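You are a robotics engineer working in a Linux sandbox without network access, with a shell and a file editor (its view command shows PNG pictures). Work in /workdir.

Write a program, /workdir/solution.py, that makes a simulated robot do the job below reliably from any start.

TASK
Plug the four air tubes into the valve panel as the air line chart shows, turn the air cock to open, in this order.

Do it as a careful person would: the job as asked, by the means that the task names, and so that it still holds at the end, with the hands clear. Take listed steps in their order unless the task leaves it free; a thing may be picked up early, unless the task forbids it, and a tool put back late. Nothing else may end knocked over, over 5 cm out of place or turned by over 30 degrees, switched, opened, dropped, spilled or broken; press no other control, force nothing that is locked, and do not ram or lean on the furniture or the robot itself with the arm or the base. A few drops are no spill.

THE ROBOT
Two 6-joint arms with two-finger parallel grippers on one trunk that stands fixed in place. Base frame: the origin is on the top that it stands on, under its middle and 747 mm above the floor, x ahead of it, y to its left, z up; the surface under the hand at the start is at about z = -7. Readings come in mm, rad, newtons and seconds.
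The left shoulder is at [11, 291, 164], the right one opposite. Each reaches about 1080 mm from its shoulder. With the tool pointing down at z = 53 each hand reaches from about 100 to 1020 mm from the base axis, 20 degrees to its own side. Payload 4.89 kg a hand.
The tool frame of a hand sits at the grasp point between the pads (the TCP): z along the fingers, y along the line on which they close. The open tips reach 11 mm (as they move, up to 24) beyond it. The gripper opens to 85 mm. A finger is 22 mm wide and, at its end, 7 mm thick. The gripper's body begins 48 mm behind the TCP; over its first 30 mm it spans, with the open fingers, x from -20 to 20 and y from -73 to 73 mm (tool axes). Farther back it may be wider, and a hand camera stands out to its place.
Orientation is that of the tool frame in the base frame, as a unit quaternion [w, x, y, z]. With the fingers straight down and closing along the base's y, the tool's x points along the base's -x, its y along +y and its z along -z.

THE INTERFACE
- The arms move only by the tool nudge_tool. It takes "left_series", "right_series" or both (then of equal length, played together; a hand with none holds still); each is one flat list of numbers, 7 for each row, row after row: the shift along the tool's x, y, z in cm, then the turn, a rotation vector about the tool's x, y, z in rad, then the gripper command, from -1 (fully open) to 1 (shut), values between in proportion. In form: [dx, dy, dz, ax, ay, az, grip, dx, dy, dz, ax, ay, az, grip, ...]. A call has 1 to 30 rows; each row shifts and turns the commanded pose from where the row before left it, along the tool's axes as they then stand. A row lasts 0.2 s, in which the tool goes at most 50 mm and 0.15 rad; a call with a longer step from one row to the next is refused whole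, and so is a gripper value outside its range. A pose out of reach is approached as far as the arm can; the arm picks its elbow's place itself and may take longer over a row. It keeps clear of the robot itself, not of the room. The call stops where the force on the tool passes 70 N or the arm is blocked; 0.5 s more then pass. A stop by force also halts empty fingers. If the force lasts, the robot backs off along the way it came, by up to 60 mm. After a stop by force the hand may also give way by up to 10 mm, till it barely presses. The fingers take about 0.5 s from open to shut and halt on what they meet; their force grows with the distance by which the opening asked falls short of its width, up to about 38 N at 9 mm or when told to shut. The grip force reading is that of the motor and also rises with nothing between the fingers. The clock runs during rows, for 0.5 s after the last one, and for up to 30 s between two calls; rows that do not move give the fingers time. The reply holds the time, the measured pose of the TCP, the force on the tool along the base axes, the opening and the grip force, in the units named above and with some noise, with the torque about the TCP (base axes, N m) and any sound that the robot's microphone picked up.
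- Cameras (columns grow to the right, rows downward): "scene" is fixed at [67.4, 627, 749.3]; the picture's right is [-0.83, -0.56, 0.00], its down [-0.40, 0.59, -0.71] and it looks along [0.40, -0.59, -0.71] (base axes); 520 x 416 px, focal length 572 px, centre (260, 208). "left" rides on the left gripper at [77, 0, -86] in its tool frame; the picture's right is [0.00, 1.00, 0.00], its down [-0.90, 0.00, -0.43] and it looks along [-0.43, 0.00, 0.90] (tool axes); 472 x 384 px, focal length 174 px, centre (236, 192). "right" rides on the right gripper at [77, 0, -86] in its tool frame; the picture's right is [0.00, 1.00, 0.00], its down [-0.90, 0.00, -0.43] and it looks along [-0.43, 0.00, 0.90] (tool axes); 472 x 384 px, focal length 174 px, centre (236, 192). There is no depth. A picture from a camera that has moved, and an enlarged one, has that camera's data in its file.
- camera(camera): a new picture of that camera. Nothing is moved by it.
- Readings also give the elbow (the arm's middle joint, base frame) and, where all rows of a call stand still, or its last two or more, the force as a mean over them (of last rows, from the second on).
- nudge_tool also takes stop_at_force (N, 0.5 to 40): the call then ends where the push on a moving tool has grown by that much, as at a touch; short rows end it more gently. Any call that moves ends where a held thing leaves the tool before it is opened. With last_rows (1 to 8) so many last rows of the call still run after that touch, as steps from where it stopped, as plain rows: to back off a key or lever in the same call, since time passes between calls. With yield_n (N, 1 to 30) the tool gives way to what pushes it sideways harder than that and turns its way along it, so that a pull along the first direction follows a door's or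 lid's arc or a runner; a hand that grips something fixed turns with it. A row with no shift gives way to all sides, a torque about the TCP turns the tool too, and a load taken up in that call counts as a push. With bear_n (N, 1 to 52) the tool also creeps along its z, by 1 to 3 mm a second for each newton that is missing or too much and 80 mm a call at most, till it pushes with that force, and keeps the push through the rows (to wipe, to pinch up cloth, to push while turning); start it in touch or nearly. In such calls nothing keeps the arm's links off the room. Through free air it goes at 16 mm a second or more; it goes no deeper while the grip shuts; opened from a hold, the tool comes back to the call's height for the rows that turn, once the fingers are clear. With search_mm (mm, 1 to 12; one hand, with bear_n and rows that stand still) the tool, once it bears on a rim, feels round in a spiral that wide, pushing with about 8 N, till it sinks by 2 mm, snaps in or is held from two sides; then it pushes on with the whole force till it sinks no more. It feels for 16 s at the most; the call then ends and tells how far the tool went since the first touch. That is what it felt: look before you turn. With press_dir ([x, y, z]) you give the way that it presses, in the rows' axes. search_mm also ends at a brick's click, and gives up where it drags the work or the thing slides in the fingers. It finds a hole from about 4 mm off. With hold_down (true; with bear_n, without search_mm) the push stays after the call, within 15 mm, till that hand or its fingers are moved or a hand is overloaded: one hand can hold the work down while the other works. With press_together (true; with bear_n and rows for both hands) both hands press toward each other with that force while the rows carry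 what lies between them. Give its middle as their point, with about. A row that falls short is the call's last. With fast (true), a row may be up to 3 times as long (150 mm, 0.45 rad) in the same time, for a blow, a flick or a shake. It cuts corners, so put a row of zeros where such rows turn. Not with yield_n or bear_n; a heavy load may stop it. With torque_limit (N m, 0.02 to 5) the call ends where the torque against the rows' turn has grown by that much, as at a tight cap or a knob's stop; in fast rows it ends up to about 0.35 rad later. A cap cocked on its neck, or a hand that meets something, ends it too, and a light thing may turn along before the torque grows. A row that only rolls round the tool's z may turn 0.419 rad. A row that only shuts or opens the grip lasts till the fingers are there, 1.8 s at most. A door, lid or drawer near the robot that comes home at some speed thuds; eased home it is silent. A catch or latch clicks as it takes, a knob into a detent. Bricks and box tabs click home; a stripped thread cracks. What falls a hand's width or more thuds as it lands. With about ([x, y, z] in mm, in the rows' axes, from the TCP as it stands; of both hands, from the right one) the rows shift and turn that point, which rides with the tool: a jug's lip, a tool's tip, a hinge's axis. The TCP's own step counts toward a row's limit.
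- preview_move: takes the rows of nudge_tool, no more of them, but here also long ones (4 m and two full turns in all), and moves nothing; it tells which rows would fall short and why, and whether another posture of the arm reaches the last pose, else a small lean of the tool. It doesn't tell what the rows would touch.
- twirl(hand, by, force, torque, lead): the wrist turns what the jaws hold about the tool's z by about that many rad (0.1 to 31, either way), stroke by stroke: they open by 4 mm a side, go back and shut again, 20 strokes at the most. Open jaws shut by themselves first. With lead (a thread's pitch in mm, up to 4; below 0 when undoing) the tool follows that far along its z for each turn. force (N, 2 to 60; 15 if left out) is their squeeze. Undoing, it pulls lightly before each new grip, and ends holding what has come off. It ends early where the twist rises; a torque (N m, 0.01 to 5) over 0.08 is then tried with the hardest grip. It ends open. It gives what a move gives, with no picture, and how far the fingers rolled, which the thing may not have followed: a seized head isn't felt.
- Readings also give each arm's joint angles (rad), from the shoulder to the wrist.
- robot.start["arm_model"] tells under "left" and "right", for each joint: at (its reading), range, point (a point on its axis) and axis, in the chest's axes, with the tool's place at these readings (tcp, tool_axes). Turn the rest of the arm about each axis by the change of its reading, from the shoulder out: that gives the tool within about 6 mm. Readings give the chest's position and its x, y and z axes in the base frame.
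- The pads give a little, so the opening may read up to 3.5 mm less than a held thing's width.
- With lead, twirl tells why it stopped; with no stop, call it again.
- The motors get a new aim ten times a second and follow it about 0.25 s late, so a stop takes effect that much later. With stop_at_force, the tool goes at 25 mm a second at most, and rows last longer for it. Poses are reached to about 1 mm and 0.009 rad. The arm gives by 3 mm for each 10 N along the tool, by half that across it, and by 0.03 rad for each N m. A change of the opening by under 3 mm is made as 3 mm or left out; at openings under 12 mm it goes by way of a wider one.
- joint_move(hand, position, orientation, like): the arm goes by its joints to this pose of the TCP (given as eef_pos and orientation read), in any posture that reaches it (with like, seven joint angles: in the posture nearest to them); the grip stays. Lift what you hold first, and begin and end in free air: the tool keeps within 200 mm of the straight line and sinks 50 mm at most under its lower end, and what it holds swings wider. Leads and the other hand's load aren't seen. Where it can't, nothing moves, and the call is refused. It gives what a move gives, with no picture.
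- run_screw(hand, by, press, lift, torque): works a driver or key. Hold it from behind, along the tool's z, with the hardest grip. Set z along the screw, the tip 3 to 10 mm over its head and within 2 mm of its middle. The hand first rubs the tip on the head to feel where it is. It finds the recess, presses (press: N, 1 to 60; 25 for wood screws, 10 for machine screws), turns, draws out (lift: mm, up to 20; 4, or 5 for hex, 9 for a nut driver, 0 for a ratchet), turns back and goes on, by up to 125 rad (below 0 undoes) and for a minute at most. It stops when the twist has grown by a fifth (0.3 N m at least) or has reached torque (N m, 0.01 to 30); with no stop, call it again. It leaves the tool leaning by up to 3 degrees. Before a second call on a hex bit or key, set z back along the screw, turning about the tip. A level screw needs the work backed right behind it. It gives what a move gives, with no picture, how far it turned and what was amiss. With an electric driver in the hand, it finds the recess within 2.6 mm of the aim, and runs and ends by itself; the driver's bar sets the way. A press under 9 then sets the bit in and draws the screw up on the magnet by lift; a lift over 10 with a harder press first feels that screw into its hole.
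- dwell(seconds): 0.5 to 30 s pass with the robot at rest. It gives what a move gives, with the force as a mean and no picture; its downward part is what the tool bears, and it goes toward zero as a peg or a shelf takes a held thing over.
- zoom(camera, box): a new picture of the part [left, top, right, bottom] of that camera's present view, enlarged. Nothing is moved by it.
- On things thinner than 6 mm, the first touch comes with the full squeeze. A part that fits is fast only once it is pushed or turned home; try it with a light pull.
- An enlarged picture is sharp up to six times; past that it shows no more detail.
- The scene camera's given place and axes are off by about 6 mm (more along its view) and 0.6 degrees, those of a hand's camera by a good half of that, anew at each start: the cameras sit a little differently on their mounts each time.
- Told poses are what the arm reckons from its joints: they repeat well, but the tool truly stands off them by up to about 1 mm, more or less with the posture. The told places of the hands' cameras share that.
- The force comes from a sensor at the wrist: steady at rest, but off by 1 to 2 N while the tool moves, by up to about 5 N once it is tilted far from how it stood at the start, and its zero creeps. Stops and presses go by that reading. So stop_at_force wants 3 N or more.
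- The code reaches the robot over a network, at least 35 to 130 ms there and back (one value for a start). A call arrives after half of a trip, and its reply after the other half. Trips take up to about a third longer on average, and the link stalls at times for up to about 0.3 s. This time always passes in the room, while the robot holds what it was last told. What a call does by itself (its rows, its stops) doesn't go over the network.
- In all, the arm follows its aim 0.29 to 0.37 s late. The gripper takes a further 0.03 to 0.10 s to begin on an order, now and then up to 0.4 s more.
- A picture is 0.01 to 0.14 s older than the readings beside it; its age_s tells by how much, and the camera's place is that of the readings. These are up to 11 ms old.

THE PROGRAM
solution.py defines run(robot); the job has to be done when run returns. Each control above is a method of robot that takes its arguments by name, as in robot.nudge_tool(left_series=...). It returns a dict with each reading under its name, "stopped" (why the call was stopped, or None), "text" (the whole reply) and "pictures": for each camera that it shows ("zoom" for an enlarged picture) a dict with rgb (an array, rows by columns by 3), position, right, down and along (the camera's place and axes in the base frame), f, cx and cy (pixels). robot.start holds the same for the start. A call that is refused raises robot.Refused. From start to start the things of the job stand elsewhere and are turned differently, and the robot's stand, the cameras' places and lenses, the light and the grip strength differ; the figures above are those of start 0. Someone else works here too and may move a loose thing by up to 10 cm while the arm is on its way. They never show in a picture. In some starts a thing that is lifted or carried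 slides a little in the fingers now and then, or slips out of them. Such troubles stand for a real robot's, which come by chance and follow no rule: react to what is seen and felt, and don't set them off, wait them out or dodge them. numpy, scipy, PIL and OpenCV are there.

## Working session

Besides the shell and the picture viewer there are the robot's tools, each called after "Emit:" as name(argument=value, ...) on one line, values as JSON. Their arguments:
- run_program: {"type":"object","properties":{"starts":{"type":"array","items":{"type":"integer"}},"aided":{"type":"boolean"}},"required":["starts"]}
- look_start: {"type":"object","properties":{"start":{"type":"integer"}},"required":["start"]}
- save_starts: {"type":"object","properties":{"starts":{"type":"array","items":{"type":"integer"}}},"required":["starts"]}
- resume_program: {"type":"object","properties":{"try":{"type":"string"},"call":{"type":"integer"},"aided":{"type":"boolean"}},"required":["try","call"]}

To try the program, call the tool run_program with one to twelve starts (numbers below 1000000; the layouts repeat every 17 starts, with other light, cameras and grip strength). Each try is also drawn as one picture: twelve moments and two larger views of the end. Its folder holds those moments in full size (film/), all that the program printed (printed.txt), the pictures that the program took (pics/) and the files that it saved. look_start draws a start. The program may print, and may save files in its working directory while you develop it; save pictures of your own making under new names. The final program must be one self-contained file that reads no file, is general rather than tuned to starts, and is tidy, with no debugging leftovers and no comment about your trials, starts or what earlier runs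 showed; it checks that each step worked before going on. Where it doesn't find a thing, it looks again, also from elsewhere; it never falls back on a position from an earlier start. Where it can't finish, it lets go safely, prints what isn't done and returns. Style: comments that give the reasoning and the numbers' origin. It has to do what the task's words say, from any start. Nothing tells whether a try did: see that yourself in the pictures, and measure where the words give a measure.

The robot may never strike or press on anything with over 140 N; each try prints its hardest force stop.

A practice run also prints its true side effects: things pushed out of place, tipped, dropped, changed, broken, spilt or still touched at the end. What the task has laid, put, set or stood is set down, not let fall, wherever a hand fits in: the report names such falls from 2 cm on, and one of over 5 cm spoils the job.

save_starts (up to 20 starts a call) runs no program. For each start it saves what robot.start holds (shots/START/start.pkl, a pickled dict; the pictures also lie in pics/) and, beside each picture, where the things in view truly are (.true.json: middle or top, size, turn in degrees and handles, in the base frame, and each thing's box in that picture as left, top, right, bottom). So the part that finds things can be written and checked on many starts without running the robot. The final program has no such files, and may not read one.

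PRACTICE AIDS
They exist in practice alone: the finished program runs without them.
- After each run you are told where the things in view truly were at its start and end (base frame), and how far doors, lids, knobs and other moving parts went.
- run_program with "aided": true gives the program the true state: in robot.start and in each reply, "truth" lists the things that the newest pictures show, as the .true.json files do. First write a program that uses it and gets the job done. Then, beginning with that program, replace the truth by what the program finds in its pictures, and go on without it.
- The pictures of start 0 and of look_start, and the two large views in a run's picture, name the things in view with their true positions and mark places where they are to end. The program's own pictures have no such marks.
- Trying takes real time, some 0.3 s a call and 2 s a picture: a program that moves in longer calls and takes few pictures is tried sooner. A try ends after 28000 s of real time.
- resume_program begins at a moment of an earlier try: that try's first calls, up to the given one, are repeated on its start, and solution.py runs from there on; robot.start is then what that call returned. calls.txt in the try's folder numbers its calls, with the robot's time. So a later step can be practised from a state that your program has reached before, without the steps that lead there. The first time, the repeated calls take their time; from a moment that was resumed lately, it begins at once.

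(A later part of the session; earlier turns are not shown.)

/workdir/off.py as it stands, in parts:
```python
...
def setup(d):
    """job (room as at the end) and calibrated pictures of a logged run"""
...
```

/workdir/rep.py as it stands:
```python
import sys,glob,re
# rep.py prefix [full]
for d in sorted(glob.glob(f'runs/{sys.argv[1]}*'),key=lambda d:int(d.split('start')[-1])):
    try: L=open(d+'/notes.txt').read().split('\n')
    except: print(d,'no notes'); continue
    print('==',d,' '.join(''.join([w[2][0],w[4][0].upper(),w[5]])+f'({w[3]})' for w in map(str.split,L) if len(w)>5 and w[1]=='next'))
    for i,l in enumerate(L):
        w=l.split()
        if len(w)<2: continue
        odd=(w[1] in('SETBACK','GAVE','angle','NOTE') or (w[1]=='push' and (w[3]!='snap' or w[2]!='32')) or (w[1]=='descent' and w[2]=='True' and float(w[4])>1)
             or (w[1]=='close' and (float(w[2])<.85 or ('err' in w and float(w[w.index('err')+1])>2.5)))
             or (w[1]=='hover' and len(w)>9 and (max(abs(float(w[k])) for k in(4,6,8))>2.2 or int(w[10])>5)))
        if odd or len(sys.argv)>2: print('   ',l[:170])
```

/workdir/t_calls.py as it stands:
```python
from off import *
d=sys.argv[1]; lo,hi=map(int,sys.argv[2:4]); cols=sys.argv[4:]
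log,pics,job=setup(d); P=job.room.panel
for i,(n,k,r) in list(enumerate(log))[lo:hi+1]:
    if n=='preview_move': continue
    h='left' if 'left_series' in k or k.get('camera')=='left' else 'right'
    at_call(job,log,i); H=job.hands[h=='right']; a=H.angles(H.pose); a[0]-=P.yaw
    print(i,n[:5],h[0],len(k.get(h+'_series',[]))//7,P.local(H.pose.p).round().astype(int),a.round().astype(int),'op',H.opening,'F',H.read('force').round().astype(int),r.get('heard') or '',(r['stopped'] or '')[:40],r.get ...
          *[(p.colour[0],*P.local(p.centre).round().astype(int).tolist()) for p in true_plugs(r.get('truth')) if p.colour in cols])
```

```bash
cd /workdir && python rep.py 032 | cut -c1-140
```

```text
== runs/032_start1000 bR1(0) bLC(0) rLD(-2) rR3(-3) rLD(-2) gRB(0) gL4(0) yR2(0) yRA(0)
    145 SETBACK no loose plug was found where a hand can take it
    149 SETBACK no loose plug was found where a hand can take it
    157 SETBACK no loose plug was found where a hand can take it
    367 NOTE turn [-11.4  15.4   6.6]  []
    368 NOTE turn [-0.9  1.4 -0.1] stopped in row 14 (right hand): the forc []
    372 angle 89.5
== runs/032_start1001 bLC(-3) bL1(0) gL4(-6) gLB(0) rLD(-2) rL3(0) yR2(-3) yRA(-3)
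    294 NOTE turn [-16.5  11.3   4.8]  []
    295 NOTE turn [-0.7  1.2  0.1] stopped in row 16 (right hand): the forc []
    299 angle 89.75
== runs/032_start1002 gRB(0) gL4(0) yR2(-1) yRA(0) bR1(-3) bLC(0) rLD(-14) rL3(0)
    185 descent True True 2.1
    302 NOTE turn [-12.9  12.    3.6]  []
    303 NOTE turn [-1.2  0.7 -0.4] stopped in row 16 (right hand): the forc []
    307 angle 90.0
== runs/032_start1003 gRB(-1) bR1(-1) bRC(0) rLD(-2) rR3(0) yR2(-3) yLA(0) gR4(-3) gLB(-2)
    89 SETBACK no loose plug was found where a hand can take it
    93 SETBACK no loose plug was found where a hand can take it
    101 SETBACK no loose plug was found where a hand can take it
    373 NOTE turn [-22.1  23.4   9.8]  []
    374 NOTE turn [-2.2  2.9  1.2] stopped in row 18 (right hand): the forc []
    378 angle 89.5
== runs/032_start1004 yR2(0) yRA(0) rR3(-3) rRD(0) bR1(0) bRC(-1) gRB(-1) gR4(0)
    292 NOTE turn [-15.9  29.8  14.1]  []
    293 NOTE turn [-2.9  0.1  2. ] stopped in row 14 (right hand): the forc []
    297 angle 90.0
== runs/032_start1005 rLD(-1) rL3(-8) bR1(-1) bRC(0) yR2(-1) yRA(-2) gRB(-2) gL4(-2) gR~(-28) gL4(-2)
    283 push 32 None [8.3, 0.5, -16.5] 17.0 8.0 -1.8 1 : it sank and bears ag
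    284 SETBACK the green plug did not click into port 4
    351 NOTE turn [-8.9  6.7 -0.3]  []
    352 NOTE turn [-1.6  0.1 -0.2] stopped in row 20 (right hand): the forc []
    356 angle 89.5
== runs/032_start1006 rLD(-1) rL3(0) bR1(-3) bRC(0) yR2(-4) yRA(-3) gRB(-4) gL4(-13) gR4(0)
    238 NOTE beside [ 446. -271.  -44.] 
    238 NOTE freeing [4, 8, 14, 16, 18] 2 1.0
    322 SETBACK the green plug is not where it was seen
    332 SETBACK no loose plug was found where a hand can take it
    348 close 0.83 [-0.6  3.  -0.7] [0. 0.] 
    363 NOTE unseen A
    375 NOTE turn [-14.    8.4   1.1]  []
    376 NOTE turn [-2.  -1.  -0.6] stopped in row 22 (right hand): the forc []
    380 angle 89.25
== runs/032_start1007 rLD(-1) rL3(0) gRB(-2) gR4(0) yR2(-3) yRA(-6) bLC(-1) bL1(0) yLA(-8) yL~(-32) yL~(-33) yL~(-31) yR2(-7)
    211 SETBACK no loose plug was found where a hand can take it
    215 SETBACK no loose plug was found where a hand can take it
    229 SETBACK the yellow plug is not where it was seen
    238 SETBACK the right hand did not arrive: stopped in row 6 (right hand): the held thing left the tool; the commanded pose is now the me
    339 close 0.4 [-11.9   4.6  -2.9] [0. 0.] 
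    339 SETBACK the yellow plug is not where it was seen
    425 NOTE turn [-18.   11.9   2.6]  []
    426 NOTE turn [-2.  -1.1 -0.1] stopped in row 23 (right hand): the forc []
    430 angle 89.5
== runs/032_start1008 gRB(-1) gR4(0) rLD(-1) rL3(0) bR1(-1) bLC(0) yR2(-1) yLA(-3)
    298 NOTE turn [-21.3  26.4   8.9]  []
    299 NOTE turn [-1.9  1.2 -0.8] stopped in row 18 (right hand): the forc []
    303 angle 90.0
== runs/032_start1009 gRB(-1) gR4(-1) yR2(-1) yRA(-1) rLD(-1) rL3(-3) bR1(-2) bRC(0)
    301 NOTE turn [-23.9  20.6   9.9]  []
    302 NOTE turn [-1.3  0.6  0.6] stopped in row 18 (right hand): the forc []
    306 angle 90.0
== runs/032_start1010 bR1(-3) bRC(-1) rR3(-3) rRD(0) gRB(-2) gR4(-8) yLA(-4)
    256 SETBACK the left hand did not arrive: stopped in row 8 (left hand): the force on the tool passed its limit at 92 N (the readings are
    258 SETBACK the left hand did not arrive: stopped in row 4 (left hand): the force on the tool passed its limit at 97 N (the readings are
    260 SETBACK the left hand did not arrive: stopped in row 4 (left hand): the force on the tool passed its limit at 89 N (the readings are
    262 SETBACK the left hand did not arrive: stopped in row 3 (left hand): the force on the tool passed its limit at 101 N (the readings ar
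    264 SETBACK the left hand did not arrive: stopped in row 4 (left hand): the force on the tool passed its limit at 89 N (the readings are
    266 SETBACK the left hand did not arrive: stopped in row 3 (left hand): the force on the tool passed its limit at 93 N (the readings are
    268 SETBACK the left hand did not arrive: stopped in row 3 (left hand): the force on the tool passed its limit at 96 N (the readings are
    270 SETBACK the left hand did not arrive: stopped in row 3 (left hand): the force on the tool passed its limit at 90 N (the readings are
    272 SETBACK the left hand did not arrive: stopped in row 3 (left hand): the force on the tool passed its limit at 94 N (the readings are
    274 SETBACK the left hand did not arrive: stopped in row 3 (left hand): the force on the tool passed its limit at 98 N (the readings are
== runs/032_start1011 bR1(-1) bRC(0) yR2(-1) yRA(-1) rR3(-3) rRD(0) gRB(-1) gL4(0)
    287 NOTE unseen A
    301 NOTE turn [-12.4  13.3   4.7]  []
    302 NOTE turn [-0.7  1.8  0.5] stopped in row 17 (right hand): the forc []
    306 angle 89.75
```

```bash
cd /workdir && python t_calls.py 032_start1010 205 262; python t_calls.py 032_start1005 268 296; python t_calls.py 032_start1007 228 242; awk '$1>195' runs/032_start1010/notes.txt | head -14 | cut -c1-140; python - <<'E'
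from off import *
log,pics,job=setup('032_start1010')
F=sorted(glob.glob('runs/032_start1010/film/*'))
ims=[cv2.resize(cv2.imread(f),(624,500)) for f in F[-2:]]+[cv2.resize(p.rgb[...,::-1],(624,500)) for p in pics[-4:-2]]
cv2.imwrite('v/a.png',np.vstack([np.hstack(ims[:2]),np.hstack(ims[2:])])); print(F[-2:],[p.call for p in pics[-6:]])
E
```

```text
206 nudge r 6 [202 265  97] [212  15 -30] op 85.2 F [0 1 1]   313.1
207 zoom r 0 [202 265  97] [212  15 -30] op 85.2 F [0 1 1]   None
209 nudge r 5 [202 358   8] [213  15   0] op 19.2 F [1 1 0]   314.9
210 zoom r 0 [202 358   8] [213  15   0] op 19.2 F [1 1 0]   None
211 nudge r 1 [202 357  -1] [211  17   0] op 19.2 F [ 0  0 -1]   315.9
212 nudge r 9 [201 358 -19] [210  17   0] op 19.2 F [0 0 0]   318.4
213 nudge r 1 [201 358 -18] [210  18   0] op 13.2 F [0 1 0]   319.4
214 nudge r 4 [201 359  33] [210  18   0] op 13.2 F [ 1  1 -1]   320.9
216 nudge r 19 [ 91 -95  69] [155 -45   0] op 13.2 F [-2  1  3]   325.4
217 nudge r 7 [ 15 -59  43] [155 -45   0] op 13.2 F [0 0 3]   327.4
218 nudge r 1 [ 15 -60  43] [155 -45   0] op 13.2 F [0 1 3]   328.3
219 nudge r 3 [ 16 -60  24] [155 -46   0] op 13.2 F [-1  1  4] snap stopped in row 3 (right hand): it sank a 333.0
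220 nudge r 1 [ 16 -59  24] [155 -46   0] op 20.8 F [-1  1  3]   334.1
221 nudge r 6 [ 88 -95  68] [155 -45   0] op 21.2 F [-1  0  3]   335.9
223 nudge r 22 [ 282 -109  280] [ 0 11  0] op 85.2 F [-1  1  1]   341.1
224 zoom r 0 [ 282 -109  280] [ 0 11  0] op 85.2 F [-1  1  1]   None
225 zoom r 0 [ 282 -109  280] [ 0 11  0] op 85.2 F [-1  1  1]   None
227 nudge r 6 [193 111 317] [ 0 -4  0] op 85.2 F [0 1 0]   343.1
228 zoom r 0 [193 111 317] [ 0 -4  0] op 85.2 F [0 1 0]   None
229 zoom r 0 [193 111 317] [ 0 -4  0] op 85.2 F [0 1 0]   None
231 nudge r 14 [ 234 -433  489] [-3  0  0] op 85.2 F [0 0 0]   349.2
233 nudge l 17 [ 129 -296   95] [ 97  15 -30] op 85.2 F [0 0 1]   353.3
234 zoom l 0 [ 129 -296   95] [ 97  15 -30] op 85.2 F [0 0 1]   None
236 nudge l 7 [ 214 -327    1] [97 41  0] op 18.8 F [1 1 1]   355.5
237 zoom l 0 [ 214 -327    1] [97 41  0] op 18.8 F [1 1 1]   None
238 nudge l 2 [ 214 -330  -10] [97 44  0] op 18.8 F [0 1 1]   356.7
239 nudge l 11 [ 214 -332  -28] [98 45  0] op 18.8 F [0 0 2]  stopped in row 11 (left hand): the force 359.7
240 nudge l 1 [ 214 -331  -27] [98 45  0] op 18.8 F [1 1 1]   360.5
241 nudge l 1 [ 214 -331  -27] [98 45  0] op 13.2 F [1 0 1]   361.6
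242 nudge l 4 [ 214 -332   24] [98 44  0] op 13.2 F [0 1 0]   363.0
244 nudge l 9 [ 194 -181  345] [98  0  0] op 13.2 F [0 0 0]   365.7
246 nudge l 13 [151 198 293] [129 -60  29] op 13.2 F [1 0 0]   369.0
247 nudge l 9 [152 198  88] [129 -60  29] op 13.2 F [0 0 1]   371.5
249 nudge l 5 [ 69 108  68] [125 -45   0] op 13.2 F [1 0 0]   373.2
250 nudge l 7 [ 23 175  44] [125 -45   0] op 13.2 F [1 0 1]   375.3
251 nudge l 1 [ 22 175  44] [125 -45   0] op 13.2 F [ 2 -1  0]   376.1
252 nudge l 3 [ 24 175  22] [127 -44   3] op 13.2 F [1 0 0] snap stopped in row 3 (left hand): it sank an 383.4
253 nudge l 1 [ 25 176  22] [127 -44   3] op 20.8 F [3 1 0]   384.4
254 nudge l 6 [ 68 107  69] [125 -45   0] op 21.2 F [0 0 0]   386.3
256 nudge l 19 [123  82 107] [ 87 -35  -8] op 82.0 F [-2 -2 -6]  stopped in row 8 (left hand): the force  389.3
258 nudge l 13 [127  57 116] [ 71 -34 -13] op 81.2 F [-2 -1 -8]  stopped in row 4 (left hand): the force  391.7
260 nudge l 14 [147  57 112] [ 63 -32 -16] op 84.8 F [-3 -5 -9]  stopped in row 4 (left hand): the force  394.0
262 nudge l 12 [149  63 116] [ 59 -34 -19] op 84.8 F [ -4  -7 -11]  stopped in row 3 (left hand): the force  396.2
268 nudge r 16 [ 150 -463  494] [-4  0  0] op 84.8 F [0 0 0]   416.1
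270 nudge l 14 [163 339  98] [-95  15 -30] op 85.1 F [ 2 -2  2]   419.7
271 zoom l 0 [163 339  98] [-95  15 -30] op 85.1 F [ 2 -2  2]   None
273 nudge l 4 [103 392   5] [-95  22 -18] op 18.4 F [ 2 -1  1]   421.4
274 zoom l 0 [103 392   5] [-95  22 -18] op 18.4 F [ 2 -1  1]   None
275 nudge l 4 [ 96 398  -6] [-93   9 -18] op 18.4 F [ 1 -1  1]   423.1
276 nudge l 11 [ 91 398 -23] [-93   9 -18] op 18.4 F [ 2 -1  2]  stopped in row 11 (left hand): the force 426.0
277 nudge l 1 [ 91 398 -22] [-93   9 -18] op 18.4 F [ 1 -1  1]   426.9
278 nudge l 1 [ 91 398 -22] [-93   9 -18] op 13.1 F [ 1 -1  1]   427.9
279 nudge l 4 [ 92 398  30] [-93   9 -18] op 13.1 F [ 1 -1  0]   429.4
281 nudge l 21 [ 98 -79  67] [-195  -53    0] op 13.1 F [ 3 -1  2]   434.5
282 nudge l 7 [ 19 -57  44] [-195  -53    0] op 13.1 F [ 4 -2  2]   436.6
283 nudge l 3 [ 29 -57  20] [-195  -54    0] op 13.1 F [ 4 -2  2]  stopped in row 3 (left hand): it sank an 443.7
284 nudge l 10 [ 29 -57  58] [-195  -54    0] op 13.1 F [ 4 -2  2]   446.4
286 nudge l 1 [ 20 -57  58] [-195  -53    0] op 13.1 F [ 4 -2  2]   447.4
288 nudge l 5 [ 98 -78  69] [-195  -53    0] op 13.1 F [ 3 -2  2]   449.2
290 nudge l 26 [ 89 398  29] [-93   9 -18] op 13.1 F [ 2 -1  1]   455.3
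291 nudge l 10 [ 91 398 -20] [-93   9 -18] op 13.1 F [ 2 -1  1]  stopped in row 10 (left hand): the force 458.2
292 nudge l 1 [ 91 398 -21] [-93   9 -18] op 22.9 F [ 1 -1  1]   459.3
293 nudge l 3 [ 91 398  41] [-93   9 -18] op 22.9 F [ 1 -1  0]   460.6
295 nudge l 13 [289 282 277] [ 0 12  0] op 84.8 F [1 0 0]   464.0
296 zoom l 0 [289 282 277] [ 0 12  0] op 84.8 F [1 0 0]   None
228 nudge r 5 [109 285  -6] [202  -4 -49] op 18.4 F [ 0 -5  0]   356.8
229 zoom r 0 [109 285  -6] [202  -4 -49] op 18.4 F [ 0 -5  0]   None
230 nudge r 1 [109 285  -7] [201  -4 -49] op 25.6 F [ 0 -5  0]   358.2
231 nudge r 3 [123 258  39] [201  -4 -49] op 25.6 F [ 0 -5  0]   359.5
233 nudge r 16 [36  2 45] [155 -45   0] op 20.4 F [ 0 -5 -1]   363.6
234 nudge r 6 [17 10 24] [155 -45   0] op 20.4 F [ 1 -6 -1]   365.5
235 nudge r 1 [17  9 24] [155 -45   0] op 13.6 F [ 1 -6 -1]   366.6
236 nudge r 17 [17  9 55] [155 -45   0] op 13.6 F [ 1 -5 -2] pop  370.6
238 nudge r 10 [ 58  -8 267] [155 -45   0] op 0.0 F [ 0 -5 -1] thud stopped in row 6 (right hand): the held  372.5
239 nudge r 1 [ 58  -8 267] [155 -45   0] op 26.0 F [ 0 -5 -2]   373.6
241 nudge r 22 [ 183 -200  322] [ 0 -5  0] op 84.8 F [0 0 0]   378.8
242 zoom r 0 [ 183 -200  322] [ 0 -5  0] op 84.8 F [0 0 0]   None
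198 seen [('g', 207, 366, 2)]
198 next green -8 right 4 swing -15.0 lay None slant 22 landed r 310 b 52 (lay 20.0) nose 5 tilt 2 z 7
204 close 0.97 [-2.2 -6.   3.5] [0. 0.] 
210 close 0.97 [ 0.2 -0.5  0.7] [0. 0.] 
212 descent False False -1.4
218 hover 
219 push 32 snap [-0.4, 0.4, -9.2] 12.7 -0.1 -0.2 1 ): it sank and bears a
229 seen [('y', 216, -339, 5), ('y', 143, 53, -5)]
229 next yellow -4 left A swing -55.0 lay 10.0 slant 45 
237 close 1.0 [-0.4 -5.6  0. ] [0. 0.] 
239 descent True True -1.8
251 hover 
252 push 32 snap [2.1, 0.2, -11.2] 15.3 1.4 0.9 4 : it sank and bears ag
256 SETBACK the left hand did not arrive: stopped in row 8 (left hand): the force on the tool passed its limit at 92 N (the readings are fro
['runs/032_start1010/film/10_362s.png', 'runs/032_start1010/film/11_409s.png'] [224, 225, 228, 229, 234, 237]
```

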